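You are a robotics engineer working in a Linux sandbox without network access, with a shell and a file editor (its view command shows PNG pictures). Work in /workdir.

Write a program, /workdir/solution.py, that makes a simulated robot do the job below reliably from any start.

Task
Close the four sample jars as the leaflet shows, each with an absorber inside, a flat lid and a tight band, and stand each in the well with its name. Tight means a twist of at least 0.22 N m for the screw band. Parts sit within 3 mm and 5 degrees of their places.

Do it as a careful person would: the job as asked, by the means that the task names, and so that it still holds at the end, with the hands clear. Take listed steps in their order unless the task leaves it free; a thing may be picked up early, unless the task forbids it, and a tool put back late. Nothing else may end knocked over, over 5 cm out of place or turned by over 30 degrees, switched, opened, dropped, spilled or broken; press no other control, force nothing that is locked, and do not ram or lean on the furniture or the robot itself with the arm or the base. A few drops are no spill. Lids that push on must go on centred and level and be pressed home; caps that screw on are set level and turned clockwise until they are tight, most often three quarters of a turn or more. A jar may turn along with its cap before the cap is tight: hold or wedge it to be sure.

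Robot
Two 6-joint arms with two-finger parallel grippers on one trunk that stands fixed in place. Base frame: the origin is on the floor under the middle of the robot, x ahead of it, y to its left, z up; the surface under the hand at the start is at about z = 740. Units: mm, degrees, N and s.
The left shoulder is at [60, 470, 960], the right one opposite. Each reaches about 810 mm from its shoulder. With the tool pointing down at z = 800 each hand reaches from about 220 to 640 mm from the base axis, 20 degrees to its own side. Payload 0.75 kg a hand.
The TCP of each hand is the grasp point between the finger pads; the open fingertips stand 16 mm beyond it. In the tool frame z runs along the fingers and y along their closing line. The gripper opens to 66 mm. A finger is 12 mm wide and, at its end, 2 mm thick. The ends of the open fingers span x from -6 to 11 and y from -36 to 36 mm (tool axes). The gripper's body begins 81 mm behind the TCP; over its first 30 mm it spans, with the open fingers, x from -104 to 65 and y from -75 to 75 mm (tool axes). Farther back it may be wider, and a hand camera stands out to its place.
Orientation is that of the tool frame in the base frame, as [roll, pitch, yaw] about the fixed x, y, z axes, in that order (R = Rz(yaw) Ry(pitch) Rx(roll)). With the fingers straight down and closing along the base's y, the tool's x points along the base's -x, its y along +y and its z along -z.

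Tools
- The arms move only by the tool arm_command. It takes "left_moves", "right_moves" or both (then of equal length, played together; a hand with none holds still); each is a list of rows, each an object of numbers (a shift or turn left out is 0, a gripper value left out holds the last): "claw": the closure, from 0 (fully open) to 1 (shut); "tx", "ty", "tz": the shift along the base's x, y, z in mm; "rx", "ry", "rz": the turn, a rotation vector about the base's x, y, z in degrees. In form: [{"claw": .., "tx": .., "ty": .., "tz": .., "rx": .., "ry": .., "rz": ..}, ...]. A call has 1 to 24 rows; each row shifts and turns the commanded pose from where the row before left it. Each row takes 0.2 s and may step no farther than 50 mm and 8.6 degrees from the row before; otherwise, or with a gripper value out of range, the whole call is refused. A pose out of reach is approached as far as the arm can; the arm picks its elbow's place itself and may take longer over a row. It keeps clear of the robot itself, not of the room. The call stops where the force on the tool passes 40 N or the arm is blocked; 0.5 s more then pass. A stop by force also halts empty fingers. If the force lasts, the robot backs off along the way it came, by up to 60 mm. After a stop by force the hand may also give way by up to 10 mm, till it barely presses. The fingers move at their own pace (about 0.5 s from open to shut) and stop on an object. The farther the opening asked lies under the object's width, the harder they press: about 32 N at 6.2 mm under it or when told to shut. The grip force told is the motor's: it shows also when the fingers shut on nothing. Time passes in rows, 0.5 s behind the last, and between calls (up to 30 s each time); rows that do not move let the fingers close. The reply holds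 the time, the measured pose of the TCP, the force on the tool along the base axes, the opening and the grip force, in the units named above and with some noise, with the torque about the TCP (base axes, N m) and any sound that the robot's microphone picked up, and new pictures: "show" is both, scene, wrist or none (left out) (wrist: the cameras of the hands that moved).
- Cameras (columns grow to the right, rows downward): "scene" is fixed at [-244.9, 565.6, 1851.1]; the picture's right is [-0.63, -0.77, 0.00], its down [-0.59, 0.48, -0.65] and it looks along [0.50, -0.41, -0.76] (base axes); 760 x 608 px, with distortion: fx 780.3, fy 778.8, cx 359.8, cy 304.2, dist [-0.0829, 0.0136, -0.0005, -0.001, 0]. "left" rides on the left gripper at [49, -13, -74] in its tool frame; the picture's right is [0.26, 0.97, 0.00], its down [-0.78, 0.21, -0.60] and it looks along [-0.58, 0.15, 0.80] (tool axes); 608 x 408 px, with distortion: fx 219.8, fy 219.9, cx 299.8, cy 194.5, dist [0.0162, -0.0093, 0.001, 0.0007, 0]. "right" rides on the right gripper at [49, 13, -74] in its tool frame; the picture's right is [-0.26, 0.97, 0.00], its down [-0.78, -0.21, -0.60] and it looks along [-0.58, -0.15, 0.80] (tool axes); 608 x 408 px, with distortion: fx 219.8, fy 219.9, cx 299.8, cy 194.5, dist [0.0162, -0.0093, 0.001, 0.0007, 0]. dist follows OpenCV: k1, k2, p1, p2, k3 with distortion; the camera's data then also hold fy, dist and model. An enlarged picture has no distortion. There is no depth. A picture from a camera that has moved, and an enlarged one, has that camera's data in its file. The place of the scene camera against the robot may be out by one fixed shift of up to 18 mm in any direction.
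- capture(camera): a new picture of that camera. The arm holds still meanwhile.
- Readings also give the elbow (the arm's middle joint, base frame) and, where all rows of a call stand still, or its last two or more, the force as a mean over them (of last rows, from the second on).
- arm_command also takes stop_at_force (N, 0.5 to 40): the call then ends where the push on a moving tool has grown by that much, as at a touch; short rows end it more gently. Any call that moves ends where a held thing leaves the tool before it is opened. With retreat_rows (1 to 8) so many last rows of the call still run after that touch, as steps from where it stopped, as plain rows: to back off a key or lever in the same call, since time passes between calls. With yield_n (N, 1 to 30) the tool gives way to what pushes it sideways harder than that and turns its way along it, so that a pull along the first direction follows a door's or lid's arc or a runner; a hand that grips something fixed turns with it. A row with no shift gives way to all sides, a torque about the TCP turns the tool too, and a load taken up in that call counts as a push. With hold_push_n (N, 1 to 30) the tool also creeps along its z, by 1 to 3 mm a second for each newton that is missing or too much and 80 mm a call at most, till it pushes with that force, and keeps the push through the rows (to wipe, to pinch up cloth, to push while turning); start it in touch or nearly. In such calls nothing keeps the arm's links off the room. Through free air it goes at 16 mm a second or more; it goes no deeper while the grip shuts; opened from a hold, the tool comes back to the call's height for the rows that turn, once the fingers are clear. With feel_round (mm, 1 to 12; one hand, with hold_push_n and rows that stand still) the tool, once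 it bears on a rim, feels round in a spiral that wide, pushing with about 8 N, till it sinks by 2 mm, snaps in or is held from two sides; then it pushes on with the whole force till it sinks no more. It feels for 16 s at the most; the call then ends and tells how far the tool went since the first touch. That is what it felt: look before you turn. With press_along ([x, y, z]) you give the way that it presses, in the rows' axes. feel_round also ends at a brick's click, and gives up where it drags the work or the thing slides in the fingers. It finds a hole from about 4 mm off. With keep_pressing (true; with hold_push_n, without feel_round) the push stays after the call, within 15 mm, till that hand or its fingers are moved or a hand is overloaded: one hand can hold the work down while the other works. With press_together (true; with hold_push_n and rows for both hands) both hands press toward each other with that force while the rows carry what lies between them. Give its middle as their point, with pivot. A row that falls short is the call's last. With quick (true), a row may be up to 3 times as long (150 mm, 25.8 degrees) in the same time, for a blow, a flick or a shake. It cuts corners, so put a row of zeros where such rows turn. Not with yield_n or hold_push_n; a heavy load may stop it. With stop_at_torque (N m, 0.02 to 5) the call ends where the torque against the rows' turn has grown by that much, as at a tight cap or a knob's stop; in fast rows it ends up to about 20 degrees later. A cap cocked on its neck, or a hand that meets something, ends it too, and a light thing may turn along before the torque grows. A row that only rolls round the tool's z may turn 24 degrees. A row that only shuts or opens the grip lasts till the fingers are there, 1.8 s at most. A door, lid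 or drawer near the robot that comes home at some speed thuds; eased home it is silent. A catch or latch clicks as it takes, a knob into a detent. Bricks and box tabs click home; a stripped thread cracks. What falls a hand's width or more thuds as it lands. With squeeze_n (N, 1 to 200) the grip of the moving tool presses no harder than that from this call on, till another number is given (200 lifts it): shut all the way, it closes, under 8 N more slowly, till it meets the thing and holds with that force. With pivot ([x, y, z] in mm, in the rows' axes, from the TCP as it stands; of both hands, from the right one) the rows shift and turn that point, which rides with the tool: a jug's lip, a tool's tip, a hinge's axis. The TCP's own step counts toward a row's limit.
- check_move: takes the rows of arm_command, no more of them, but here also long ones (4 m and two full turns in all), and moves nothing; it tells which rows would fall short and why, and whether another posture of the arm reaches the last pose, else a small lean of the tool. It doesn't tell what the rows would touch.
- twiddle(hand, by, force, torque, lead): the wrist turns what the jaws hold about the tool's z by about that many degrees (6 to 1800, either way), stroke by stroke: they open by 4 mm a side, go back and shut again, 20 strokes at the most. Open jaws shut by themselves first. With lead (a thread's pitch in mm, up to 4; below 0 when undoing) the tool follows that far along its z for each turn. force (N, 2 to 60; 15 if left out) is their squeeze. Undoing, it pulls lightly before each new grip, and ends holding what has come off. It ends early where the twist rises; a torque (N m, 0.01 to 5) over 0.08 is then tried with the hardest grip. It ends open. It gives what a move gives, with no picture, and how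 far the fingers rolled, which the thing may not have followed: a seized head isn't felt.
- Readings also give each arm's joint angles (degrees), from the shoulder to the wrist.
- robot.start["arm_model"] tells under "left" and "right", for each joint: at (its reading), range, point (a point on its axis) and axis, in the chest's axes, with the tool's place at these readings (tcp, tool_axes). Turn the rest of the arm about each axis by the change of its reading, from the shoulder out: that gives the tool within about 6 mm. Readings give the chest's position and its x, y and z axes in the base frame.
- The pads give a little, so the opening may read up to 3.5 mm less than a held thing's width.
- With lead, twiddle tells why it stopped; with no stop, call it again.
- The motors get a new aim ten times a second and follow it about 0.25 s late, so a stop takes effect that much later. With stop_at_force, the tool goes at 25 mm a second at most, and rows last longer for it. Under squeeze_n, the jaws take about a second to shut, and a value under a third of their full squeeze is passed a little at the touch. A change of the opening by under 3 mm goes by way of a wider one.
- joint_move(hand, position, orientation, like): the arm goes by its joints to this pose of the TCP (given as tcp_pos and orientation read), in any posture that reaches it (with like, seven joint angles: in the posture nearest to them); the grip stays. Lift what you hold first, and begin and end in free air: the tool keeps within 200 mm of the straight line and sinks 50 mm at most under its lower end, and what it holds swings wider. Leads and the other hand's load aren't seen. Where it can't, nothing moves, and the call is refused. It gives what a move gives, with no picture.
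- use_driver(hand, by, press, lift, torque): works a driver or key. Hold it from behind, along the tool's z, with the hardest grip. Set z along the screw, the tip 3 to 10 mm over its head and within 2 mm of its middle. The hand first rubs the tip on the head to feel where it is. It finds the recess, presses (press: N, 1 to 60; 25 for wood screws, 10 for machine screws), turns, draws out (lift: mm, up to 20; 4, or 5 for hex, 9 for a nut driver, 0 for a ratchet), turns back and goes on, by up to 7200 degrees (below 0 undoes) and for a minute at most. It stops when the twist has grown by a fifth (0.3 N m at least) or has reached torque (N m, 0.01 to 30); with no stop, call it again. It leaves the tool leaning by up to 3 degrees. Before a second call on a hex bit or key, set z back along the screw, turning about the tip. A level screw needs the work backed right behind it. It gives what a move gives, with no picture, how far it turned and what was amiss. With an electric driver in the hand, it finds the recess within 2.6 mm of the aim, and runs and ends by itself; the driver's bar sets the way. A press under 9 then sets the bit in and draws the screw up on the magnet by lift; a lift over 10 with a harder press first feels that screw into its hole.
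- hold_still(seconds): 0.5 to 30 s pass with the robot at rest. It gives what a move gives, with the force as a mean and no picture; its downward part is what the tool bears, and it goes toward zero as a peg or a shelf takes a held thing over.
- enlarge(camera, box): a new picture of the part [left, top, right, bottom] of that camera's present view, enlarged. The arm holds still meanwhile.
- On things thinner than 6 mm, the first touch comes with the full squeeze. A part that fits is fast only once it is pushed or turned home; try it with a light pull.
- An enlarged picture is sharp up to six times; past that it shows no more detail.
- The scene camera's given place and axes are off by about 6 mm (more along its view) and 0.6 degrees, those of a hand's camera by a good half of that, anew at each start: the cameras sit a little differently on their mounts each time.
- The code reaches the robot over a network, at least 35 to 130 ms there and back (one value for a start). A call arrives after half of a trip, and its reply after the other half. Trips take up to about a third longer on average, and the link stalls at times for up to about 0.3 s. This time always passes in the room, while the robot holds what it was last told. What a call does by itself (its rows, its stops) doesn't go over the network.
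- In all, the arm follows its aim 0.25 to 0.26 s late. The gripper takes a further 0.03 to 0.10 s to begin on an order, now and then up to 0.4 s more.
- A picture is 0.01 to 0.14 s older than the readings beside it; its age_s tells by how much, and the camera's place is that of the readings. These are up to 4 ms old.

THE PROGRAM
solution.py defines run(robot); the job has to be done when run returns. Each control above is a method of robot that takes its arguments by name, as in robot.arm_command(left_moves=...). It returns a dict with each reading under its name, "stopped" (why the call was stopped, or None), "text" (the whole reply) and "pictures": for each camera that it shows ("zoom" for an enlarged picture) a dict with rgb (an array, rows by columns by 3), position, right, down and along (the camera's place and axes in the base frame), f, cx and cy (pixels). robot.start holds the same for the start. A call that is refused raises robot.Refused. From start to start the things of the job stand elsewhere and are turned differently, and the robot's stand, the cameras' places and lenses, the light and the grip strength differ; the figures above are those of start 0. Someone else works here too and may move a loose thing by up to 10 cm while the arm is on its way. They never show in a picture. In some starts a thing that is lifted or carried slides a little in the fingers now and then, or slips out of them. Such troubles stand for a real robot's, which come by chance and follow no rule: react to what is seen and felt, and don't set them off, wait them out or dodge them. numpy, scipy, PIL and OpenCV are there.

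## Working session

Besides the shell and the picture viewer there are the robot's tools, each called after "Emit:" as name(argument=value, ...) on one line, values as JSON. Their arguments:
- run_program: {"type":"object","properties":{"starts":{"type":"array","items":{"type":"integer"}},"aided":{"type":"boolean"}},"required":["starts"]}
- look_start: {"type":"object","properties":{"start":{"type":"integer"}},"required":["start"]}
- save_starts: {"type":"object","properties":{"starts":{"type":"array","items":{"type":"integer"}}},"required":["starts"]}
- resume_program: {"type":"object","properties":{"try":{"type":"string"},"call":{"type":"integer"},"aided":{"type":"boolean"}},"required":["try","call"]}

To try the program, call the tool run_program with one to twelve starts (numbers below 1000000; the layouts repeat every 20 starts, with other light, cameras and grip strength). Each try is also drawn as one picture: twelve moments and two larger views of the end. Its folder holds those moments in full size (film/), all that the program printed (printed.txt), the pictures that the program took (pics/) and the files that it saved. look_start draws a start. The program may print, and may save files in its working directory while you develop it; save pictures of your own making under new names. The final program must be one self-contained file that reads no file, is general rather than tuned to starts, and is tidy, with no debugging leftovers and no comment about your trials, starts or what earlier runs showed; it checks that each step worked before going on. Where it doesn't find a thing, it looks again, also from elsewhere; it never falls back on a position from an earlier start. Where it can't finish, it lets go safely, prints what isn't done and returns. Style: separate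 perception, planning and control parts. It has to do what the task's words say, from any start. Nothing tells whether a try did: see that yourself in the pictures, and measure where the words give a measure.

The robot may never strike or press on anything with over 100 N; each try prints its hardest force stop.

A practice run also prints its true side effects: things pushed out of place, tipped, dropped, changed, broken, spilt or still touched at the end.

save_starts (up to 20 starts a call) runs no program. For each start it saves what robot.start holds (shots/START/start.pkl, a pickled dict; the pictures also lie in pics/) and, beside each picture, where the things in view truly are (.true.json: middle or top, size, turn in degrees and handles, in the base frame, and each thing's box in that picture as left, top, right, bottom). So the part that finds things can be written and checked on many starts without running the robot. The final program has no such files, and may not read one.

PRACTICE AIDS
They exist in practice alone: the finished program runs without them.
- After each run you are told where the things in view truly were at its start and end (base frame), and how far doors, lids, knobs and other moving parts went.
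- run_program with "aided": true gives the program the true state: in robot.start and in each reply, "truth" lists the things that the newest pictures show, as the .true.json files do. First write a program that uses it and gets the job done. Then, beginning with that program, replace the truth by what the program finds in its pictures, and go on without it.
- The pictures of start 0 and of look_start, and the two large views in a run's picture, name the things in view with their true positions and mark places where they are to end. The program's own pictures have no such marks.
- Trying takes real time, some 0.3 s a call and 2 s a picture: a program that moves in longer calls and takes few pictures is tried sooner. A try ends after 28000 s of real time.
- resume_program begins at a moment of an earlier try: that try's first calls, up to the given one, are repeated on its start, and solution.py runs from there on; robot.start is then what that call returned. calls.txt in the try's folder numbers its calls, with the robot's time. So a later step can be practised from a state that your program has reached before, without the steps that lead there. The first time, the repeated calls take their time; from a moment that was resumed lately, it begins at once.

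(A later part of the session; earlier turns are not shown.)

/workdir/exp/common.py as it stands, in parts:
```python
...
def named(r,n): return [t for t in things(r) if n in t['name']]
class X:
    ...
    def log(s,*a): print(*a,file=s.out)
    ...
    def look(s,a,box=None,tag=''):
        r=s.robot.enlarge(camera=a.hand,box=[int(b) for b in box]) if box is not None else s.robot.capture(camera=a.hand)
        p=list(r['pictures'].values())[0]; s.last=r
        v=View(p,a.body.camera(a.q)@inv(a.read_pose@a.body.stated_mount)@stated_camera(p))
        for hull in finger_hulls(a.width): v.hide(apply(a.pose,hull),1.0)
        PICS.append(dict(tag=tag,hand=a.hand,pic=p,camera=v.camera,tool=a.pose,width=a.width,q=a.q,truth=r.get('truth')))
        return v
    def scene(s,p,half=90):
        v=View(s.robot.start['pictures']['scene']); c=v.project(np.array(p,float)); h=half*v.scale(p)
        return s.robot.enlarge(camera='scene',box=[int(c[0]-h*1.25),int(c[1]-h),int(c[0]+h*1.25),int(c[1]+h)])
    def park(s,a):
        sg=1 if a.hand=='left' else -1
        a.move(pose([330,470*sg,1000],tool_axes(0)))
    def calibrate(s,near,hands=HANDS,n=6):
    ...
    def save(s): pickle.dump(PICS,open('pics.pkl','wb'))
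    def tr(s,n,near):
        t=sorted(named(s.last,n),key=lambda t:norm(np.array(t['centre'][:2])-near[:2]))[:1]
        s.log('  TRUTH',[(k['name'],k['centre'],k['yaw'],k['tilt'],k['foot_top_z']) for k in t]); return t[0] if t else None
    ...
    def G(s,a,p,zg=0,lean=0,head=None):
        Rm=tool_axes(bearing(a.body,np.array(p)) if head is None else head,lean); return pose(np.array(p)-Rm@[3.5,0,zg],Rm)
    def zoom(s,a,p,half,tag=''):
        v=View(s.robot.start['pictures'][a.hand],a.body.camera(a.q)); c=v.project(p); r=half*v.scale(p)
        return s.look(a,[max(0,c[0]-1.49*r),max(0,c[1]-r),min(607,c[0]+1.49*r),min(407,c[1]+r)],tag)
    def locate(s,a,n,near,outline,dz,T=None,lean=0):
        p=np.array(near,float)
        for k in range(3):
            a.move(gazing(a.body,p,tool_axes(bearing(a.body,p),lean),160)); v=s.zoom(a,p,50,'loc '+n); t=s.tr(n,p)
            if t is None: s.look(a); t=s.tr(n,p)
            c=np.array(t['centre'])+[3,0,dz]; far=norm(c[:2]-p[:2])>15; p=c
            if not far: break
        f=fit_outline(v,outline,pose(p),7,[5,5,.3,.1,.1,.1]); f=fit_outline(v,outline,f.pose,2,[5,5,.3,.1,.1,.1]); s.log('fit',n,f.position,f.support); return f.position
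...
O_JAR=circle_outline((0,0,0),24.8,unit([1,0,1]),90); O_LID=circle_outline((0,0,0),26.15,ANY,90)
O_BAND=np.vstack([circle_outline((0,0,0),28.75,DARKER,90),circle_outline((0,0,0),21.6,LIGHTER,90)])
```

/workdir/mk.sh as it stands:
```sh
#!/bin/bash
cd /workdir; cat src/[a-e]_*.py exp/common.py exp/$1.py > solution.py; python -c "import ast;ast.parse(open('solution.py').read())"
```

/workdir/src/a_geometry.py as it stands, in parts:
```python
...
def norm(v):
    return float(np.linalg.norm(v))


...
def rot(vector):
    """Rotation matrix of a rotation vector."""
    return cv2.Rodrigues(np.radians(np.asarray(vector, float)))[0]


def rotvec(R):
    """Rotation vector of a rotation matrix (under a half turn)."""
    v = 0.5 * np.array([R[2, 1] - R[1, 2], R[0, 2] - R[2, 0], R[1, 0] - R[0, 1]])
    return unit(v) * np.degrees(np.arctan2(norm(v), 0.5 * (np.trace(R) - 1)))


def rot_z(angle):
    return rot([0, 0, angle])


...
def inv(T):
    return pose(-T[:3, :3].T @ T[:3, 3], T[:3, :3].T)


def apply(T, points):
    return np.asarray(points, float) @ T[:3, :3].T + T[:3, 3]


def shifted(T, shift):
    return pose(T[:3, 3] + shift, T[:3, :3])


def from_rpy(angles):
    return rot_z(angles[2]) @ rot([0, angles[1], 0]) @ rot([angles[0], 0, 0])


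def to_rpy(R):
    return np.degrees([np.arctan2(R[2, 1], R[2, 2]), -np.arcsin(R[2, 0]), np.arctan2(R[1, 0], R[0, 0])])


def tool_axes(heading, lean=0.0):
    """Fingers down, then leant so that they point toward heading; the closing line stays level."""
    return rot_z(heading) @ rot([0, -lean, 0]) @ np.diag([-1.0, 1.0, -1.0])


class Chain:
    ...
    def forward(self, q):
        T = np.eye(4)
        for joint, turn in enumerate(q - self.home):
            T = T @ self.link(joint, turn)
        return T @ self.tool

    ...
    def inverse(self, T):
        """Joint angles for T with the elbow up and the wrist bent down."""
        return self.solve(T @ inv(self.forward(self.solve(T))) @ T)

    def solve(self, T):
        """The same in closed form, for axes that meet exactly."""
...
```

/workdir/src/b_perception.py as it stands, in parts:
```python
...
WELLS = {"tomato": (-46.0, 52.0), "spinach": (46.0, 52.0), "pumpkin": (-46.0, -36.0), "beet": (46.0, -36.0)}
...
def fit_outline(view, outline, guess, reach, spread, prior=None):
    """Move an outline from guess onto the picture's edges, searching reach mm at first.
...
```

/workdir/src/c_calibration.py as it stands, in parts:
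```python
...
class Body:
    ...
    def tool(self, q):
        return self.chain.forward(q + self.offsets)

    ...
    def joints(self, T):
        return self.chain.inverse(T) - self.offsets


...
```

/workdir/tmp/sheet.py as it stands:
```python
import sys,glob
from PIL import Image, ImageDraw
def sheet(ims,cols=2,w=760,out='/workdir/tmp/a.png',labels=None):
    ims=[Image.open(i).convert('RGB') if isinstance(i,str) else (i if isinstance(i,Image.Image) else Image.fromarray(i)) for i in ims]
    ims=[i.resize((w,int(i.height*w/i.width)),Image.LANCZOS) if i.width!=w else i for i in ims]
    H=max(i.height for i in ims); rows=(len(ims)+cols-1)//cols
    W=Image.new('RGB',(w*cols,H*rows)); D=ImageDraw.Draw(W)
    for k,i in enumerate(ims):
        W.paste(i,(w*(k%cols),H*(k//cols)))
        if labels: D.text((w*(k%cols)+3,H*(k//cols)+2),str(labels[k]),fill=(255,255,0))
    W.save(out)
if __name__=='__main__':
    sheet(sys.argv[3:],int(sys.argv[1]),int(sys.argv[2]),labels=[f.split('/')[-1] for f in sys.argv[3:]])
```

```bash
cd /workdir && cat > src/e_control.py <<'E'


# ========================================================================= control

OPEN = 66.0
# How far the aim must lead each joint to turn it down (row 0) or up (row 1) against friction and
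# sag, with the wrist 500 mm out, and what each further mm adds.
LEAD = np.array([[-0.13, -2.62, -0.8, -0.15, -0.08, -0.2], [0.13, -0.2, -0.28, 0.15, 0.28, 0.27]])
LEAD_GROWTH = np.array([[0, -0.0043, -0.0004, 0, 0, 0], [0, -0.0013, -0.002, 0, 0, 0]])


class Arm:
    """One arm. Poses given to it and told by it are true poses in the base frame."""

    def __init__(self, robot, hand, body):
        self.robot, self.hand, self.body, self.chain = robot, hand, body, body.chain
        self.bias, self.way = np.zeros(6), np.zeros(6, int)
        self.read(robot.start)
        self.aim, self.aim_known = self.read_pose, False

    def read(self, reply):
        self.read_pose = pose(reply[self.hand + "_tcp_pos"], from_rpy(reply[self.hand + "_orientation"]))
        self.q = self.chain.inverse(self.read_pose)
        self.width = reply[self.hand + "_width"]
        self.force = np.array(reply[self.hand + "_ft_force"])
        self.torque = np.array(reply[self.hand + "_ft_torque"])
        self.reply = reply

    @property
    def pose(self):
        return self.body.tool(self.q)

    def leads(self, q):
        wrist = apply(self.chain.forward(q), self.chain.wrist_in_tool) - self.chain.shoulder
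        return LEAD + LEAD_GROWTH * (norm(wrist[:2]) - 500) + self.bias

    def reset_aim(self):
        """Set the robot's commanded pose outright, which rows alone only shift. In free air only."""
        self.aim = self.chain.forward(self.q + self.leads(self.q).mean(0))
        self.read(self.robot.joint_move(hand=self.hand, position=self.aim[:3, 3].tolist(),
                                        orientation=to_rpy(self.aim[:3, :3]).tolist(),
                                        like=np.insert(self.q, 2, 0).tolist()))
        self.aim_known = True

    def send(self, aims, width=None, rest=0, **options):
        """Play a list of aims (poses as read), then rest rows. False if the robot stopped early."""
        rows, last = [], self.aim
        for aim in aims:
            shift, turn = aim[:3, 3] - last[:3, 3], rotvec(aim[:3, :3] @ last[:3, :3].T)
            parts = int(max(norm(shift) / 48, norm(turn) / 8.4)) + 1
            step = np.r_[shift, turn] / parts
            rows += [dict(zip(("tx", "ty", "tz", "rx", "ry", "rz"), step.tolist())) for _ in range(parts)]
            last = aim
        rows += [{"tz": 0.0} for _ in range(rest)]
        if width is not None:
            rows[0]["claw"] = float(np.clip(1 - width / OPEN, 0, 1))
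        for first in range(0, len(rows), 24):
            self.read(self.robot.arm_command(**{self.hand + "_moves": rows[first:first + 24]}, **options))
            if self.reply["stopped"]:
                self.aim, self.aim_known = self.read_pose, False
                return False
        self.aim = last
        return True

    def follow(self, path, learn=True, **options):
        """Take the joints along path, the aim leading each by its friction."""
        path = np.vstack([self.q, path])
        aims, stands = [], self.q.copy()
        for k in range(1, len(path)):
            ahead = path[min(k + 1, len(path) - 1)] - stands
            moves = np.abs(ahead) > 0.04
            self.way = np.where(moves, np.sign(ahead), self.way).astype(int)
            stands = np.where(moves, path[k], stands)
            down, up = self.leads(path[k])
            aims.append(self.chain.forward(path[k] + (up + down) / 2 + self.way * (up - down) / 2))
        done = self.send(aims, rest=1, **options)
        if done and learn:
            self.bias += 0.25 * np.clip(path[-1] - self.q, -0.5, 0.5)
        return done

    @staticmethod
    def eased(rows):
        """Fractions of the way for each row, slow at both ends."""
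        speeds = np.minimum(1.0, np.minimum(np.arange(1, rows + 3), np.arange(rows + 2, 0, -1)) / 3.0)
        return np.cumsum(speeds) / speeds.sum()

    def move(self, target, step=35.0, **options):
        """Go to target through free air by the joints, about step mm a row."""
        if not self.aim_known:
            self.reset_aim()
        goal = self.body.joints(target)
        rows = max(norm(target[:3, 3] - self.pose[:3, 3]) / step, np.abs(goal - self.q).max() / 7.0)
        return self.follow([self.q + f * (goal - self.q) for f in self.eased(int(rows) + 1)], **options)

    def slide(self, target, step=8.0, **options):
        """Go to target in a straight line, about step mm a row."""
        now = self.pose
        shift, turn = target[:3, 3] - now[:3, 3], rotvec(target[:3, :3] @ now[:3, :3].T)
        fractions = self.eased(int(max(norm(shift) / step, norm(turn) / 5.0)) + 1)
        return self.follow([self.body.joints(pose(now[:3, 3] + f * shift, rot(f * turn) @ now[:3, :3]))
                            for f in fractions], **options)

    def creep(self, change, **options):
        """Add change to the joints' aims in rows so short that the arm does not shake."""
        down, up = self.leads(self.q)
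        way = np.where(change != 0, np.sign(change), self.way).astype(int)
        start = self.chain.inverse(self.aim)
        change = change + 0.4 * (way - self.way) * (up - down)
        rows = int(norm(self.chain.forward(start + change)[:3, 3] - self.aim[:3, 3]) / 0.5) + 1
        self.way = way
        return self.send([self.chain.forward(start + change * k / rows) for k in range(1, rows + 1)], **options)

    def slopes(self, point):
        """How far a point of the tool moves for a degree of each joint."""
        return np.transpose([apply(self.body.tool(self.q + turn), point) for turn in np.eye(6) * 0.01]
                            - apply(self.pose, point)) / 0.01

    def trim(self, point, goal, within=0.5, tries=6, joints=(0, 4)):
        """Bring a point of the tool over goal, with the first joint and the wrist."""
        for _ in range(tries):
            error = (goal - apply(self.pose, point))[:2]
            if norm(error) < within:
                break
            slopes, change = self.slopes(point)[:2, joints], np.zeros(6)
            turns = np.linalg.solve(slopes, error)
            change[list(joints)] = 0.8 * turns * (np.abs(turns) * np.linalg.norm(slopes, axis=0) > 0.6 * within)
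            self.creep(change)
        return norm((goal - apply(self.pose, point))[:2])

    def grip(self, width, **options):
        self.send([], width=width, rest=1, **options)
        return self.width
E
cat > exp/e11.py <<'E'
def run(robot):
    x=X(robot); rng=np.random.default_rng(0); rec={}
    for h,sg in(('left',1),('right',-1)): x.park(x.arms[h])
    for h,sg in(('left',1),('right',-1)):
        a=x.arms[h]
        for i in range(16):
            az=-sg*rng.uniform(20,55); d=rng.uniform(400,650); lean=max(0,np.degrees(np.arcsin((d-575)/200)))
            T=pose(a.chain.shoulder+rot_z(az)@[d,0,-100],tool_axes(az,lean)); Rb=rot_z(-az)
            def rep(tag,T):
                e=Rb@(a.pose[:3,3]-T[:3,3]); rec.setdefault(tag,[]).append(e); x.log(h,round(d),tag,e,a.q-a.body.joints(T))
            a.move(shifted(T,[0,0,70])); rep('move',shifted(T,[0,0,70]))
            a.slide(shifted(T,[0,0,30])); rep('d1',shifted(T,[0,0,30]))
            a.slide(shifted(T,[0,0,10]),step=5); rep('d2',shifted(T,[0,0,10]))
            a.slide(T,step=0.6 if i%4<2 else 2); rep('d3 %d'%(i%4<2),T)
            for k in range(4): a.trim(np.zeros(3),T[:3,3],0.4,1,(0,4) if i%2 else (3,4)); rep(f'trim{k} {i%2}',T)
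            a.read(robot.hold_still(seconds=2)); rep('wait',T); p=a.pose[:3,3].copy()
            if i%4<2:
                d=np.array([0,.5,0,0,0,0]); s=a.slopes(np.zeros(3))[:,1]; a.creep(d); dz=a.pose[2,3]-p[2]; rep('q2only',pose(p+s*dz/s[2]+[0,0,s[2]*.5-dz],T[:3,:3]))
            else:
                a.creep(a.body.joints(shifted(a.pose,[0,0,-5]))*[0,1,1,0,1,0]-a.q*[0,1,1,0,1,0]); rep('creep',pose(p-[0,0,5],T[:3,:3]))
            a.slide(shifted(T,[0,0,70]),step=15); rep('up',shifted(T,[0,0,70]))
        x.log(a.bias); x.park(a)
    for t,E in sorted(rec.items()): E=np.array(E); print(t,'mean',E.mean(0),'sd',E.std(0),'max',np.abs(E).max(0))
E
./mk.sh e11
```

```text
(no output)
```

Emit:
run_program(starts=[5])

```text
start 5: the program crashed; ended at 29 s after 14 calls; force stops 0; side effects: none; picture: runs/018_start5/film.png
truly, at the start (base frame, mm): jar holder middle [536.0, 60.0, 753.0], turned -82.0 degrees; tomato jar middle [324.0, 123.0, 769.0], turned 172.0 degrees; flat lid middle [486.0, -136.0, 766.0], turned -90.0 degrees; spinach jar middle [399.0, 238.0, 769.0], turned 176.0 degrees; small absorber sachet middle [581.0, 386.0, 760.0], turned -100.0 degrees; flat lid middle [575.0, -136.0, 766.0], turned -90.0 degrees; pumpkin jar middle [655.0, 409.0, 769.0], turned -81.0 degrees; small absorber sachet middle [571.0, 331.0, 760.0], turned -100.0 degrees; flat lid middle [575.0, -225.0, 766.0], turned -90.0 degrees; beet jar middle [365.0, 442.0, 784.0], turned 47.0 degrees; small absorber sachet middle [561.0, 276.0, 760.0], turned -100.0 degrees; flat lid middle [575.0, -314.0, 766.0], turned -90.0 degrees; screw band middle [394.0, -409.0, 747.0], turned -101.0 degrees; screw band middle [342.0, -16.0, 747.0], turned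 148.0 degrees; screw band middle [309.0, -214.0, 747.0], turned -8.0 degrees; screw band middle [399.0, -114.0, 762.0], turned 42.0 degrees
truly, at the end (base frame, mm): jar holder middle [536.0, 60.0, 753.0], turned -82.0 degrees; tomato jar middle [324.0, 123.0, 769.0], turned 172.0 degrees; small absorber sachet middle [590.0, 441.0, 760.0], turned -100.0 degrees; flat lid middle [486.0, -136.0, 766.0], turned -90.0 degrees; spinach jar middle [399.0, 238.0, 769.0], turned 176.0 degrees; small absorber sachet middle [581.0, 386.0, 760.0], turned -100.0 degrees; pumpkin jar middle [655.0, 409.0, 769.0], turned -81.0 degrees; small absorber sachet middle [571.0, 331.0, 760.0], turned -100.0 degrees; flat lid middle [575.0, -225.0, 766.0], turned -90.0 degrees; beet jar middle [365.0, 442.0, 784.0], turned 47.0 degrees; small absorber sachet middle [561.0, 276.0, 760.0], turned -100.0 degrees; flat lid middle [575.0, -314.0, 766.0], turned -90.0 degrees; screw band middle [394.0, -409.0, 747.0], turned -101.0 degrees; screw band middle [342.0, -16.0, 747.0], turned 148.0 degrees; screw band middle [309.0, -214.0, 747.0], turned -8.0 degrees; screw band middle [399.0, -114.0, 762.0], turned 42.0 degrees
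Traceback (most recent call last):
  File "solution.py", line 748, in run
    d=np.array([0,.5,0,0,0,0]); s=a.slopes(np.zeros(3))[:,1]; a.creep(d); dz=a.pose[2,3]-p[2]; rep('q2only',pose(p+s*dz/s[2]+[0,0,s[2]*.5-dz],T[:3,:3]))
                                                                                               ~~~^^^^^^^^^^^^^^^^^^^^^^^^^^^^^^^^^^^^^^^^^^^^^^^^^^^^^^
  File "solution.py", line 740, in rep
    e=Rb@(a.pose[:3,3]-T[:3,3]); rec.setdefault(tag,[]).append(e); x.log(h,round(d),tag,e,a.q-a.body.joints(T))
                                                                           ~~~~~^^^
TypeError: type numpy.ndarray doesn't define __round__ method
```

```bash
cd /workdir && sed -i 's/d=np.array(\[0,.5,0,0,0,0\]); s=/dq=np.array([0,.5,0,0,0,0]); s=/; s/a.creep(d);/a.creep(dq);/' exp/e11.py && ./mk.sh e11
```

```text
(no output)
```

Emit:
run_program(starts=[5])

```text
start 5: the program ran to its end; ended at 693 s after 327 calls; force stops 0; side effects: none; picture: runs/019_start5/film.png
truly, at the start (base frame, mm): jar holder middle [536.0, 60.0, 753.0], turned -82.0 degrees; tomato jar middle [324.0, 123.0, 769.0], turned 172.0 degrees; flat lid middle [486.0, -136.0, 766.0], turned -90.0 degrees; spinach jar middle [399.0, 238.0, 769.0], turned 176.0 degrees; small absorber sachet middle [581.0, 386.0, 760.0], turned -100.0 degrees; flat lid middle [575.0, -136.0, 766.0], turned -90.0 degrees; pumpkin jar middle [655.0, 409.0, 769.0], turned -81.0 degrees; small absorber sachet middle [571.0, 331.0, 760.0], turned -100.0 degrees; flat lid middle [575.0, -225.0, 766.0], turned -90.0 degrees; beet jar middle [365.0, 442.0, 784.0], turned 47.0 degrees; small absorber sachet middle [561.0, 276.0, 760.0], turned -100.0 degrees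; flat lid middle [575.0, -314.0, 766.0], turned -90.0 degrees; screw band middle [394.0, -409.0, 747.0], turned -101.0 degrees; screw band middle [342.0, -16.0, 747.0], turned 148.0 degrees; screw band middle [309.0, -214.0, 747.0], turned -8.0 degrees; screw band middle [399.0, -114.0, 762.0], turned 42.0 degrees
truly, at the end (base frame, mm): jar holder middle [536.0, 60.0, 753.0], turned -82.0 degrees; tomato jar middle [324.0, 123.0, 769.0], turned 172.0 degrees; small absorber sachet middle [590.0, 441.0, 760.0], turned -100.0 degrees; flat lid middle [486.0, -136.0, 766.0], turned -90.0 degrees; spinach jar middle [399.0, 238.0, 769.0], turned 176.0 degrees; small absorber sachet middle [581.0, 386.0, 760.0], turned -100.0 degrees; flat lid middle [575.0, -136.0, 766.0], turned -90.0 degrees; pumpkin jar middle [655.0, 409.0, 769.0], turned -81.0 degrees; small absorber sachet middle [571.0, 331.0, 760.0], turned -100.0 degrees; flat lid middle [575.0, -225.0, 766.0], turned -90.0 degrees; beet jar middle [365.0, 442.0, 784.0], turned 47.0 degrees; small absorber sachet middle [561.0, 276.0, 760.0], turned -100.0 degrees; flat lid middle [575.0, -314.0, 766.0], turned -90.0 degrees; screw band middle [394.0, -409.0, 747.0], turned -101.0 degrees; screw band middle [342.0, -16.0, 747.0], turned 148.0 degrees; screw band middle [309.0, -214.0, 747.0], turned -8.0 degrees
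creep mean [0.56 0.04 1.77] sd [0.67 0.27 1.44] max [1.7  0.45 4.5 ]
d1 mean [ 0.28  0.27 -0.25] sd [1.06 0.72 2.06] max [2.47 1.95 7.  ]
d2 mean [ 0.37 -0.16 -0.52] sd [1.05 0.59 1.31] max [2.78 1.63 5.  ]
d3 0 mean [ 0.14 -0.37 -0.97] sd [0.9  0.59 1.26] max [2.36 2.34 3.7 ]
d3 1 mean [-0.05  0.05 -1.28] sd [1.32 0.69 1.02] max [3.31 1.12 3.6 ]
move mean [-0.58  0.16 -0.04] sd [1.58 1.14 2.47] max [ 5.33  2.77 10.2 ]
q2only mean [ 0.41 -0.01  1.99] sd [0.8  0.42 1.58] max [1.76 0.97 5.83]
trim0 0 mean [-0.41 -0.04 -2.74] sd [0.69 0.72 1.85] max [1.43 1.47 8.1 ]
trim0 1 mean [-0.65 -0.17 -2.43] sd [0.5 0.3 1.4] max [1.43 0.58 5.8 ]
trim1 0 mean [-0.51  0.05 -3.68] sd [0.67 0.6  2.05] max [1.76 1.19 8.3 ]
trim1 1 mean [-0.7  -0.08 -2.81] sd [0.48 0.36 1.47] max [1.38 0.9  6.1 ]
trim2 0 mean [-0.46  0.09 -4.01] sd [0.73 0.42 2.03] max [2.13 0.79 8.8 ]
trim2 1 mean [-0.22  0.09 -3.33] sd [0.58 0.31 1.62] max [1.33 0.74 8.1 ]
trim3 0 mean [ 0.18  0.03 -4.01] sd [0.48 0.55 2.  ] max [1.28 1.21 9.3 ]
trim3 1 mean [-0.19  0.24 -3.44] sd [0.63 0.3  1.68] max [2.17 0.73 8.1 ]
up mean [-1.27 -0.13 -1.69] sd [1.19 0.8  3.06] max [3.76 2.11 9.5 ]
wait mean [-0.03  0.14 -4.11] sd [0.65 0.45 1.73] max [2.17 0.98 9.3 ]
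```

```bash
cd /workdir && d=$(ls -d runs/* | tail -1); grep -E 'd3|trim|wait|creep|q2only' $d/o.txt | sed -n '1,84p' | cut -c1-90
```

```text
left 467 d3 1 [1.98 0.53 0.1 ] [-0.02  0.15 -0.29 -0.11 -0.17  0.02]
left 467 trim0 0 [ 0.16 -0.58 -1.5 ] [-0.06  0.34 -0.27  0.33  0.23 -0.21]
left 467 trim1 0 [-0.77  0.73 -1.9 ] [-0.05  0.39 -0.28 -0.11  0.48 -0.2 ]
left 467 trim2 0 [-1.12  0.68 -3.  ] [-0.04  0.55 -0.31 -0.11  0.56 -0.1 ]
left 467 trim3 0 [-0.56 -0.97 -3.1 ] [-0.05  0.53 -0.27  0.44  0.33 -0.45]
left 467 wait [-0.84 -0.82 -3.6 ] [-0.07  0.59 -0.26  0.44  0.37 -0.37]
left 467 q2only [1.07 0.38 3.17] [-0.22  0.08 -0.83  0.44  1.05 -0.62]
left 404 d3 1 [-0.92 -0.06 -1.2 ] [-0.04  0.03  0.22  0.12 -0.15  0.13]
left 404 trim0 1 [-1.   -0.41 -1.5 ] [-0.04  0.05  0.26  0.24 -0.21 -0.24]
left 404 trim1 1 [-1.18  0.05 -2.7 ] [-0.06  0.2   0.29  0.12 -0.29 -0.29]
left 404 trim2 1 [ 0.36  0.23 -3.3 ] [-0.08  0.29  0.29  0.12 -0.78 -0.32]
left 404 trim3 1 [ 0.4   0.67 -3.5 ] [-0.15  0.32  0.29  0.12 -0.81 -0.38]
left 404 wait [ 0.08  0.66 -3.8 ] [-0.19  0.35  0.3   0.24 -0.75 -0.49]
left 404 q2only [-0.88  0.05  1.03] [-0.1   0.03 -0.28  0.24  0.75 -0.4 ]
left 628 d3 0 [ 0.3   0.08 -1.2 ] [ 0.05  0.3  -0.37 -0.19  0.19 -0.01]
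left 628 trim0 0 [ 0.3   0.08 -1.2 ] [ 0.05  0.3  -0.37 -0.19  0.19 -0.01]
left 628 trim1 0 [ 0.3   0.08 -1.2 ] [ 0.05  0.3  -0.37 -0.19  0.19 -0.01]
left 628 trim2 0 [ 0.3   0.08 -1.2 ] [ 0.05  0.3  -0.37 -0.19  0.19 -0.01]
left 628 trim3 0 [ 0.3   0.08 -1.2 ] [ 0.05  0.3  -0.37 -0.19  0.19 -0.01]
left 628 wait [ 0.38 -0.13 -1.6 ] [ 0.06  0.35 -0.38 -0.17  0.16 -0.11]
left 628 creep [ 0.51 -0.18  3.  ] [ 0.07  0.07 -0.71 -0.17  0.67 -0.1 ]
left 582 d3 0 [ 0.11 -0.23 -1.  ] [ 0.06 -0.15  0.49 -0.11 -0.53  0.31]
left 582 trim0 1 [ 0.11 -0.23 -1.  ] [ 0.06 -0.15  0.49 -0.11 -0.53  0.31]
left 582 trim1 1 [ 0.11 -0.23 -1.  ] [ 0.06 -0.15  0.49 -0.11 -0.53  0.31]
left 582 trim2 1 [ 0.11 -0.23 -1.  ] [ 0.06 -0.15  0.49 -0.11 -0.53  0.31]
left 582 trim3 1 [ 0.11 -0.23 -1.  ] [ 0.06 -0.15  0.49 -0.11 -0.53  0.31]
left 582 wait [-0.11 -0.29 -1.9 ] [ 0.07 -0.07  0.51 -0.11 -0.52  0.32]
left 582 creep [-0.2   0.23 -1.7 ] [ 0.02 -0.1   0.52 -0.11 -0.51  0.27]
left 634 d3 1 [ 0.2   0.64 -1.8 ] [-0.08  0.25 -0.15  0.06 -0.01  0.12]
left 634 trim0 0 [ 0.34  0.63 -2.2 ] [-0.1   0.32 -0.2   0.15 -0.02  0.16]
left 634 trim1 0 [-1.72  0.63 -7.4 ] [-0.09  0.4   0.54  0.12 -0.35  0.28]
left 634 trim2 0 [-2.13  0.17 -7.1 ] [-0.11  0.36  0.55  0.34 -0.22  0.16]
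left 634 trim3 0 [ 0.83 -0.78 -4.9 ] [-0.08  0.5  -0.01  0.52 -0.5   0.21]
left 634 wait [ 1.33 -0.76 -4.6 ] [-0.08  0.55 -0.15  0.52 -0.51  0.21]
left 634 q2only [ 0.53 -0.03  0.14] [-0.15 -0.06  0.13  0.54 -0.29  0.12]
left 401 d3 1 [-2.04 -1.02 -2.6 ] [ 0.1   0.01  0.58  0.12 -0.49  0.08]
left 401 trim0 1 [-0.58 -0.58 -3.9 ] [ 0.03  0.16  0.65  0.12 -1.1  -0.08]
left 401 trim1 1 [-0.65 -0.51 -4.1 ] [ 0.02  0.17  0.68  0.12 -1.14 -0.09]
left 401 trim2 1 [-1.01  0.74 -4.3 ] [-0.16  0.19  0.69  0.12 -1.08 -0.17]
left 401 trim3 1 [ 0.27  0.68 -4.4 ] [-0.15  0.23  0.64  0.12 -1.37 -0.16]
left 401 wait [ 0.13  0.53 -4.7 ] [-0.13  0.25  0.69  0.12 -1.44 -0.24]
left 401 q2only [-0.05 -0.97  0.4 ] [ 0.09 -0.05 -0.01  0.12  0.06 -0.03]
left 408 d3 0 [-0.26 -2.34  0.1 ] [ 0.23  0.06 -0.12  0.24  0.26 -0.19]
left 408 trim0 0 [-0.05 -1.47 -0.6 ] [ 0.3   0.11 -0.04 -0.24  0.03 -0.16]
left 408 trim1 0 [ 0.09  0.1  -0.8 ] [ 0.28  0.09  0.03 -0.72 -0.13 -0.32]
left 408 trim2 0 [ 0.09  0.1  -0.8 ] [ 0.28  0.09  0.03 -0.72 -0.13 -0.32]
left 408 trim3 0 [ 0.09  0.1  -0.8 ] [ 0.28  0.09  0.03 -0.72 -0.13 -0.32]
left 408 wait [-0.13  0.29 -1.4 ] [ 0.25  0.17  0.04 -0.72 -0.12 -0.35]
left 408 creep [0.35 0.1  0.5 ] [ 0.28 -0.   -0.11 -0.72  0.11 -0.31]
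left 444 d3 0 [1.02 0.08 1.3 ] [-0.01 -0.12 -0.07 -0.   -0.1   0.13]
left 444 trim0 1 [ 0.24  0.14 -0.7 ] [-0.02  0.1  -0.02  0.   -0.08  0.12]
left 444 trim1 1 [ 0.24  0.14 -0.7 ] [-0.02  0.1  -0.02  0.   -0.08  0.12]
left 444 trim2 1 [ 0.24  0.14 -0.7 ] [-0.02  0.1  -0.02  0.   -0.08  0.12]
left 444 trim3 1 [ 0.24  0.14 -0.7 ] [-0.02  0.1  -0.02  0.   -0.08  0.12]
left 444 wait [-0.82  0.2  -1.4 ] [-0.03  0.05  0.22  0.   -0.17  0.21]
left 444 creep [-0.36  0.21  0.  ] [-0.03  0.23 -0.39  0.    0.66  0.21]
left 535 d3 1 [ 0.83  1.12 -0.  ] [-0.08  0.03 -0.05 -0.1  -0.18 -0.34]
left 535 trim0 0 [-0.68  0.55 -1.1 ] [-0.17  0.16 -0.07  0.31  0.22 -0.54]
left 535 trim1 0 [-1.76  0.67 -3.8 ] [-0.18  0.41  0.    0.3   0.29 -0.55]
left 535 trim2 0 [-0.57  0.07 -4.5 ] [-0.23  0.49 -0.01  0.62 -0.07 -0.69]
left 535 trim3 0 [ 0.57  0.03 -4.4 ] [-0.23  0.5  -0.06  0.62 -0.34 -0.69]
left 535 wait [ 0.71  0.04 -4.7 ] [-0.23  0.55 -0.09  0.62 -0.35 -0.69]
left 535 q2only [-0.14  0.35  0.88] [-0.26  0.23 -0.6   0.62  0.78 -0.72]
left 506 d3 1 [-0.74  0.57 -1.  ] [-0.07 -0.21  0.58 -0.   -0.57  0.02]
left 506 trim0 1 [-1.26  0.27 -3.4 ] [-0.03  0.08  0.55  0.   -0.53  0.26]
left 506 trim1 1 [-1.27 -0.9  -4.3 ] [ 0.02  0.21  0.49  0.22 -0.51  0.23]
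left 506 trim2 1 [ 1.33 -0.18 -4.4 ] [-0.06  0.25  0.45  0.21 -1.2   0.15]
left 506 trim3 1 [-2.17  0.43 -5.4 ] [-0.17  0.19  0.76  0.32 -0.65  0.1 ]
left 506 wait [-2.17  0.43 -5.5 ] [-0.17  0.27  0.65  0.32 -0.51  0.1 ]
left 506 q2only [ 1.08 -0.11  3.99] [-0.11  0.03 -0.87  0.32  1.04  0.16]
left 431 d3 0 [-0.74 -0.48 -1.1 ] [ 0.06  0.04  0.17  0.   -0.12  0.25]
left 431 trim0 0 [-0.38 -0.02 -1.4 ] [ 0.05  0.07  0.19 -0.12 -0.26 -0.  ]
left 431 trim1 0 [-0.38 -0.02 -1.4 ] [ 0.05  0.07  0.19 -0.12 -0.26 -0.  ]
left 431 trim2 0 [-0.38 -0.02 -1.4 ] [ 0.05  0.07  0.19 -0.12 -0.26 -0.  ]
left 431 trim3 0 [-0.38 -0.02 -1.4 ] [ 0.05  0.07  0.19 -0.12 -0.26 -0.  ]
left 431 wait [-0.58  0.23 -2.  ] [ 0.02  0.1   0.28 -0.12 -0.38 -0.03]
left 431 creep [0.9  0.45 0.9 ] [-0.01 -0.   -0.2  -0.12  0.1  -0.16]
left 562 d3 0 [ 0.9  -0.09 -0.7 ] [-0.1   0.1  -0.05  0.3  -0.25 -0.08]
left 562 trim0 1 [-1.42  0.33 -3.  ] [-0.14  0.15  0.31  0.3  -0.05 -0.02]
left 562 trim1 1 [-0.42  0.59 -3.7 ] [-0.17  0.27  0.21  0.3  -0.27 -0.05]
left 562 trim2 1 [-0.49  0.52 -3.9 ] [-0.16  0.26  0.26  0.3  -0.32 -0.04]
left 562 trim3 1 [-0.57  0.45 -4.  ] [-0.15  0.24  0.31  0.3  -0.36 -0.03]
left 562 wait [-0.22  0.23 -3.9 ] [-0.13  0.34  0.11  0.3  -0.25 -0.01]
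left 562 creep [ 0.7  -0.44  2.9 ] [-0.06  0.14 -0.83  0.31  0.79  0.06]
```

```bash
cd /workdir && python - <<'E'
s=open('src/e_control.py').read()
s=s.replace('''        """Bring a point of the tool over goal, with the first joint and the wrist."""
''','''        """Bring a point of the tool over goal, with the first joint and the wrist."""
        if self.way[1]:
            self.send([self.chain.forward(self.chain.inverse(self.aim) - [0, 0.8 * self.way[1], 0, 0, 0, 0])])
            self.way[1] = 0
''')
open('src/e_control.py','w').write(s)
E
cat > exp/e15.py <<'E'
def run(robot):
    x=X(robot)
    try: go(x,robot)
    finally: x.save()
def inhand(x,a,outline,guess,tag):
    v=x.zoom(a,guess[:3,3],38,tag); f=fit_outline(v,outline,guess,4,[3,3,3,4,4,4]); f=fit_outline(v,outline,f.pose,1.5,[3,3,3,4,4,4])
    h=inv(a.pose)@f.pose; x.log('  in hand',h[:3,3],'was',(inv(a.pose)@guess)[:3,3],'axis',f.axis,f.support); return h
def go(x,robot):
    H=named(robot.start,'holder')[0]
    Hd=x.calibrate(np.array(H['centre'])); L,R=x.arms['left'],x.arms['right']; G,down,tr=x.G,x.down,x.tr
    w=apply(Hd,[*WELLS['tomato'],0]); x.log('well',w)
    p=np.array([424,323,787.])
    for k in range(3):
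        p=x.locate(L,'spinach',p,O_JAR,3)
        T=G(L,(p[0],p[1],755+46))
        down(L,T,'at jar',0); L.grip(0); x.rep(L,'grip')
        if L.width>40: break
        L.slide(shifted(T,[0,0,60])); L.grip(66)
    L.slide(shifted(T,[0,0,60]),step=15)
    T=G(L,(w[0],w[1],766+46+5)); down(L,T,'over well'); x.log(L.trim(np.zeros(3),T[:3,3],0.6))
    for dz in(8,16,22):
        L.slide(shifted(T,[0,0,-dz]),step=3,learn=False); x.rep(L,f'in {dz}')
    L.grip(66); x.rep(L,'open'); L.slide(shifted(T,[0,0,50]),learn=False); x.park(L)
    # lid
    p=x.locate(R,'lid',(520,-169,768),O_LID,2)
    T=G(R,p-[0,0,1],12.5,10); down(R,T,'at lid',0); R.grip(0,squeeze_n=15); x.rep(R,'grip'); h=inv(R.pose)@pose(p)
    R.slide(shifted(T,[0,0,70])); h=inhand(x,R,O_LID,R.pose@h,'lid held')
    goal=np.array([w[0],w[1],809+7.]); T=G(R,goal,12.5,10); T=shifted(T,goal-apply(T,h[:3,3])); down(R,T,'over jar',20); x.log(R.trim(h[:3,3],goal,0.6)); x.look(R,tag='lid over'); tr('lid',w); tr('spinach',w)
    R.grip(66); x.rep(R,'open'); R.slide(shifted(T,[0,0,50]))
    lid=x.locate(R,'lid',(w[0],w[1],809),O_LID,2); x.log('lid-well',lid-w)
    p=np.array((395,-171,769.))
    for off in((0,0),(0,1.5),(-2.5,0),(0,-3.5),(0,0)):
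        p=x.locate(R,'band',p,O_BAND,7,lean=0 if p[1]<0 else 10); t=tr('band',p)
        if t['tilt']>15: break
        T=G(R,p-[0,0,4],12,10); down(R,T,'at band',0); R.grip(0,squeeze_n=25); x.rep(R,'grip'); h=inv(R.pose)@pose(p)
        R.slide(shifted(T,[0,0,70]),learn=False); h=inhand(x,R,O_BAND,R.pose@h,'band held')
        goal=lid+[*off,14+3]; T=G(R,goal-[0,0,4],12,10); T=shifted(T,goal-apply(T,h[:3,3])); down(R,T,'over jar',20); R.trim(h[:3,3],goal,0.5); x.log('OFFSET',apply(R.pose,h[:3,3])-lid-[0,0,14]); x.look(R,tag='band over'); tr('band',w)
        R.grip(66); x.rep(R,'open'); R.slide(shifted(T,[0,0,40])); p=lid+[0,0,8]
    x.locate(R,'band',p,O_BAND,7,lean=10); t=tr('band',w); x.park(R)
    T=G(L,(w[0],w[1],t['centre'][2]+2),10); down(L,T,'at band'); x.look(L,tag='before twist')
    L.grip(0,squeeze_n=30); x.rep(L,'grip')
    for k in range(10):
        L.send([pose(L.aim[:3,3]+[0,0,-.1],L.aim[:3,:3]@rot_z(5)) ,pose(L.aim[:3,3]+[0,0,-.2],L.aim[:3,:3]@rot_z(10)),pose(L.aim[:3,3]+[0,0,-.3],L.aim[:3,:3]@rot_z(15))]); x.rep(L,f'turn {k}')
        if k%3==0: x.look(L,tag='twisted'); tr('band',w); tr('spinach',w)
    L.grip(66); L.slide(shifted(L.pose,[0,0,50])); x.look(L,tag='twisted'); x.park(L); x.scene(w+[0,0,30],50)
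E
./mk.sh e15
```

```text
(no output)
```

Emit:
run_program(starts=[1], aided=true)

```text
start 1: the program ran to its end; ended at 302 s after 179 calls; force stops 0; side effects: none; picture: runs/020_start1/film.png
truly, at the start (base frame, mm): jar holder middle [411.0, 80.0, 753.0], turned 70.0 degrees; tomato jar middle [601.0, 176.0, 769.0], turned 54.0 degrees; small absorber sachet middle [592.0, 474.0, 760.0], turned -86.0 degrees; flat lid middle [514.0, -170.0, 766.0], turned -88.0 degrees; spinach jar middle [422.0, 321.0, 784.0], turned -116.0 degrees; small absorber sachet middle [596.0, 418.0, 760.0], turned -86.0 degrees; flat lid middle [603.0, -166.0, 766.0], turned -88.0 degrees; small absorber sachet middle [600.0, 362.0, 760.0], turned -86.0 degrees; flat lid middle [606.0, -255.0, 766.0], turned -88.0 degrees; beet jar middle [474.0, 520.0, 778.0], turned 27.0 degrees; small absorber sachet middle [604.0, 306.0, 760.0], turned -86.0 degrees; flat lid middle [610.0, -344.0, 766.0], turned -88.0 degrees; screw band middle [536.0, -300.0, 762.0], turned 95.0 degrees; screw band middle [595.0, -425.0, 747.0], turned 131.0 degrees; screw band middle [389.0, -173.0, 762.0], turned -165.0 degrees; screw band middle [309.0, -337.0, 747.0], turned 83.0 degrees
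truly, at the end (base frame, mm): jar holder middle [412.0, 81.0, 753.0], turned 70.0 degrees; tomato jar middle [601.0, 176.0, 769.0], turned 54.0 degrees; small absorber sachet middle [592.0, 474.0, 760.0], turned -86.0 degrees; flat lid middle [355.0, 76.0, 811.0], turned -150.0 degrees; spinach jar middle [349.0, 60.0, 789.0], turned 138.0 degrees; small absorber sachet middle [596.0, 418.0, 760.0], turned -86.0 degrees; flat lid middle [603.0, -166.0, 766.0], turned -88.0 degrees; pumpkin jar middle [315.0, 340.0, 769.0], turned -98.0 degrees; small absorber sachet middle [600.0, 362.0, 760.0], turned -86.0 degrees; flat lid middle [606.0, -255.0, 766.0], turned -88.0 degrees; beet jar middle [474.0, 520.0, 778.0], turned 27.0 degrees; flat lid middle [610.0, -344.0, 766.0], turned -88.0 degrees; screw band middle [536.0, -300.0, 762.0], turned 95.0 degrees; screw band middle [595.0, -425.0, 747.0], turned 131.0 degrees; screw band middle [355.0, 76.0, 813.0], turned 145.0 degrees; screw band middle [309.0, -337.0, 747.0], turned 83.0 degrees
```

```bash
cd /workdir && d=$(ls -d runs/* | tail -1); tail -n +17 $d/o.txt | cut -c1-150; python tmp/sheet.py 6 320 $(ls $d/pics/*.png | tail -n +21)
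```

```text
well [352.22  55.5  766.  ]
  TRUTH [('spinach jar', [422.0, 321.0, 784.0], -116.0, 0, [755.0, 813.0])]
fit spinach [425.98 322.84 787.  ] 0.5888888888888889
at jar t 81.8 p [430.85 320.95 801.86] F [3.8 0.5 5.4] M [0.07 0.41 0.01] w 66.0 gf 0.1  
   err [ 1.63 -0.59  0.86]
grip t 82.7 p [430.65 321.05 801.66] F [-0.3  1.9  7. ] M [-0.07  0.1   0.03] w 55.0 gf 26.4  
over well t 92.7 p [355.44  51.23 818.14] F [ 1.3 -2.   4.3] M [ 0.35  0.15 -0.01] w 55.0 gf 25.6  
   err [ 1.2  -1.41  1.14]
0.4375276848464864
in 8 t 100.5 p [355.19  50.73 809.95] F [ 0.9 -2.8  4.7] M [0.39 0.21 0.01] w 55.0 gf 25.9  
in 16 t 102.4 p [354.84  50.55 802.15] F [ 1.7 -4.2  5.1] M [0.34 0.17 0.01] w 55.0 gf 26.1  
in 22 t 104.2 p [355.56  51.17 798.05] F [-4.5  4.8  8.8] M [ 0.15  0.2  -0.08] w 55.0 gf 25.9  
open t 105.1 p [356.15  51.6  795.32] F [0.1 0.9 5.2] M [0.22 0.28 0.03] w 65.9 gf 0.0  
  TRUTH [('flat lid', [514.0, -170.0, 766.0], -88.0, 0, [764.0, 768.0])]
fit lid [ 519.77 -168.96  768.39] 1.0
at lid t 120.2 p [ 521.73 -167.53  780.51] F [-4.8 -3.7  4.9] M [-0.03 -0.03  0.01] w 66.0 gf 0.0  
   err [0.89 0.72 0.2 ]
grip t 121.8 p [ 521.47 -166.33  779.55] F [-9.2 -5.5  3.3] M [ 0.28 -0.31 -0.02] w 50.6 gf 13.0  
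  in hand [ 4.62 -1.01  8.68] was [ 4.8  -1.22 10.48] axis [-0.    0.01  1.  ] 0.9705882352941176
over jar t 132.6 p [351.56  59.26 826.69] F [-0.8 -4.   5.1] M [-0.4   0.14  0.01] w 50.5 gf 16.2  
   err [-1.25  0.61  1.33]
0.5631834751763319
  TRUTH [('flat lid', [346.0, 55.0, 814.0], -58.0, 1, [811.0, 816.0])]
  TRUTH [('spinach jar', [346.0, 55.0, 779.0], -153.0, 0, [750.0, 808.0])]
open t 137.5 p [352.7   58.96 825.31] F [ 6.4 12.2  1.5] M [-0.31  0.18 -0.03] w 65.3 gf 0.1  
  TRUTH [('flat lid', [347.0, 55.0, 807.0], -58.0, 0, [805.0, 809.0])]
fit lid [353.53  56.5  808.99] 0.9777777777777777
lid-well [ 1.31  0.99 42.99]
  TRUTH [('screw band', [389.0, -173.0, 762.0], -165.0, 0, [755.0, 768.0])]
fit band [ 394.52 -172.08  768.8 ] 0.9166666666666666
  TRUTH [('screw band', [389.0, -173.0, 762.0], -165.0, 0, [755.0, 768.0])]
at band t 150.7 p [ 394.91 -172.2   776.38] F [-1.2 -2.6  4.6] M [-0.23  0.31 -0.01] w 65.3 gf 0.0  
   err [-0.64 -1.03 -0.84]
grip t 152.1 p [ 395.   -172.31  775.47] F [-4.8 -6.5  5. ] M [ 0.28 -0.09 -0.02] w 58.2 gf 27.4  
  in hand [ 0.97 -0.66  5.89] was [1.31 0.5  6.55] axis [-0.01 -0.01  1.  ] 0.7547169811320755
over jar t 162.5 p [353.41  57.82 832.96] F [3.9 5.5 5.6] M [-0.41  0.2   0.01] w 58.2 gf 26.6  
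   err [0.5  1.06 1.01]
OFFSET [-0.43 -0.13  2.7 ]
  TRUTH [('screw band', [347.0, 55.0, 819.0], -146.0, 1, [812.0, 826.0])]
open t 171.3 p [352.6   56.85 831.85] F [ -8.4 -17.7  -0.8] M [ 0.07 -0.02  0.02] w 66.1 gf 0.1  
  TRUTH [('screw band', [346.0, 55.0, 809.0], -145.0, 0, [802.0, 816.0])]
fit band [352.29  56.78 816.03] 0.8166666666666667
  TRUTH [('screw band', [346.0, 55.0, 809.0], -145.0, 0, [802.0, 816.0])]
at band t 179.9 p [352.77  59.34 826.08] F [3.9 6.  4.4] M [-0.39  0.11  0.01] w 66.1 gf 0.1  
   err [-0.19  1.37  1.62]
grip t 181.4 p [352.87  59.25 825.88] F [2.6 5.7 6.9] M [-0.37  0.22 -0.02] w 58.2 gf 26.9  
  in hand [ 4.48 -1.14  9.38] was [ 4.15 -0.67  9.26] axis [-0.  0.  1.] 0.6524390243902439
over jar t 189.9 p [353.85  62.29 841.62] F [ 2.7  6.8 10.8] M [-0.39  0.26 -0.01] w 58.2 gf 27.3  
   err [-0.04  1.3   5.62]
OFFSET [0.77 1.07 8.32]
  TRUTH [('screw band', [348.0, 57.0, 825.0], -146.0, 0, [818.0, 832.0])]
open t 198.4 p [354.59  62.77 841.56] F [-1.  -2.8  2.5] M [-0.05  0.08  0.02] w 66.2 gf 0.1  
  TRUTH [('screw band', [346.0, 54.0, 809.0], -149.0, 0, [802.0, 816.0])]
fit band [352.42  54.79 815.6 ] 0.8166666666666667
  TRUTH [('screw band', [346.0, 54.0, 809.0], -149.0, 0, [802.0, 816.0])]
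at band t 206.8 p [353.89  55.75 825.26] F [ 0.8 -0.4  5.3] M [-0.3   0.25  0.01] w 66.2 gf 0.0  
   err [ 0.81 -0.24  1.23]
grip t 208.3 p [353.69  56.24 825.05] F [4.  6.2 8.5] M [-0.47  0.11 -0.06] w 57.7 gf 26.4  
  in hand [2.89 1.09 9.88] was [3.53 0.43 8.97] axis [-0. -0.  1.] 0.07291666666666667
over jar t 216.9 p [351.76  57.93 836.66] F [2.2 2.8 5.2] M [-0.37  0.17 -0.03] w 0.1 gf 21.2  
   err [-0.77  0.97  0.45]
OFFSET [-2.84 -0.21 -1.26]
  TRUTH [('screw band', [347.0, 53.0, 809.0], -149.0, 0, [802.0, 816.0])]
open t 224.2 p [352.51  56.45 831.55] F [0.1 1.2 0.8] M [-0.11  0.1  -0.02] w 36.8 gf 0.0  
  TRUTH [('screw band', [352.0, 47.0, 871.0], -150.0, 1, [864.0, 878.0])]
fit band [357.49  48.05 878.3 ] 0.5432098765432098
  TRUTH [('screw band', [352.0, 47.0, 871.0], -150.0, 1, [864.0, 878.0])]
at band t 231.6 p [359.51  49.09 889.54] F [15.2 26.2  0.6] M [-0.37  0.21  0.01] w 36.9 gf 0.0  
   err [ 1.34 -0.14  2.82]
grip t 232.5 p [359.02  49.4  889.76] F [10.7 19.5 -1.9] M [-0.22  0.02 -0.06] w 0.0 gf 19.1  
  in hand [ 4.06  2.75 10.19] was [ 3.95  0.67 10.93] axis [-0.   -0.02  1.  ] 0.09090909090909091
over jar t 241.5 p [357.31  53.11 837.17] F [-1.4 -0.5  3.9] M [-0.4   0.14 -0.02] w 0.0 gf 19.9  
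   err [ 0.29 -0.49  0.45]
OFFSET [ 1.2  -2.56  2.84]
  TRUTH [('screw band', [321.0, 81.0, 803.0], -147.0, 59, [767.0, 839.0])]
open t 252.5 p [360.08  56.03 839.65] F [10.7 18.8  5.6] M [-0.25  0.39  0.03] w 66.0 gf 0.1  
  TRUTH [('screw band', [321.0, 81.0, 803.0], -146.0, 59, [767.0, 839.0])]
  TRUTH [('screw band', [321.0, 81.0, 803.0], -146.0, 59, [767.0, 839.0])]
fit band [325.64  81.04 810.03] 0.17222222222222222
  TRUTH [('screw band', [321.0, 81.0, 803.0], -146.0, 59, [767.0, 839.0])]
  TRUTH [('screw band', [321.0, 81.0, 803.0], -146.0, 59, [767.0, 839.0])]
fit band [325.63  80.89 810.03] 0.16666666666666666
  TRUTH [('screw band', [321.0, 81.0, 803.0], -146.0, 59, [767.0, 839.0])]
at band t 272.4 p [355.55  50.64 817.54] F [ 1.3 -1.3  5.3] M [ 0.31  0.23 -0.01] w 65.9 gf 0.0  
   err [ 1.32 -2.    2.54]
grip t 274.3 p [355.57  50.35 817.04] F [-4.8  9.3  5.6] M [-0.31 -0.18  0.02] w 46.7 gf 26.2  
turn 0 t 275.4 p [354.08  49.33 817.25] F [-4.4  5.2  6.9] M [-0.15 -0.18 -0.01] w 46.4 gf 25.8  
  TRUTH [('screw band', [330.0, 87.0, 804.0], -161.0, 58, [769.0, 839.0])]
  TRUTH [('spinach jar', [343.0, 65.0, 788.0], -165.0, 58, [741.0, 835.0])]
turn 1 t 276.6 p [352.61  48.19 817.29] F [ 2.6 -6.9  9.2] M [0.2  0.23 0.1 ] w 46.2 gf 24.7  
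turn 2 t 277.8 p [350.03  45.27 817.29] F [  2.2 -10.2  10.6] M [0.25 0.19 0.09] w 45.4 gf 23.0  
turn 3 t 279.8 p [343.29  36.78 821.14] F [-2.1  1.9  0.4] M [-0.07 -0.1  -0.06] w 0.0 gf 21.1 stopped in row 3 (left hand): the held thing left the t
  TRUTH [('screw band', [358.0, 88.0, 809.0], 149.0, 47, [777.0, 841.0])]
  TRUTH [('spinach jar', [351.0, 67.0, 789.0], 144.0, 47, [741.0, 836.0])]
turn 4 t 281.0 p [342.72  36.36 821.17] F [-0.9  1.9  0.1] M [ 0.04 -0.07 -0.05] w 0.0 gf 21.2  
turn 5 t 282.2 p [342.55  36.25 821.21] F [-2.3  1.6  0. ] M [ 0.1  -0.05 -0.02] w 0.0 gf 20.9  
turn 6 t 283.3 p [342.14  36.61 822.02] F [-2.8  3.   0.4] M [ 0.11 -0.08 -0.03] w 0.0 gf 21.0  
  TRUTH [('screw band', [357.0, 86.0, 810.0], 149.0, 45, [779.0, 841.0])]
  TRUTH [('spinach jar', [351.0, 66.0, 789.0], 143.0, 45, [741.0, 836.0])]
turn 7 t 284.8 p [342.64  36.91 823.33] F [-8.8 13.8  0.2] M [-0.25 -0.23  0.04] w 0.0 gf 21.6  
turn 8 t 285.9 p [342.13  36.78 824.44] F [-10.9  17.2   1.3] M [-0.28 -0.29 -0.04] w 0.0 gf 20.8  
turn 9 t 287.1 p [342.53  36.58 824.85] F [-5.4 10.4  2.3] M [-0.04 -0.17  0.  ] w 0.0 gf 21.5  
  TRUTH [('screw band', [357.0, 86.0, 810.0], 149.0, 45, [779.0, 841.0])]
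  TRUTH [('spinach jar', [351.0, 66.0, 789.0], 143.0, 45, [741.0, 836.0])]
```

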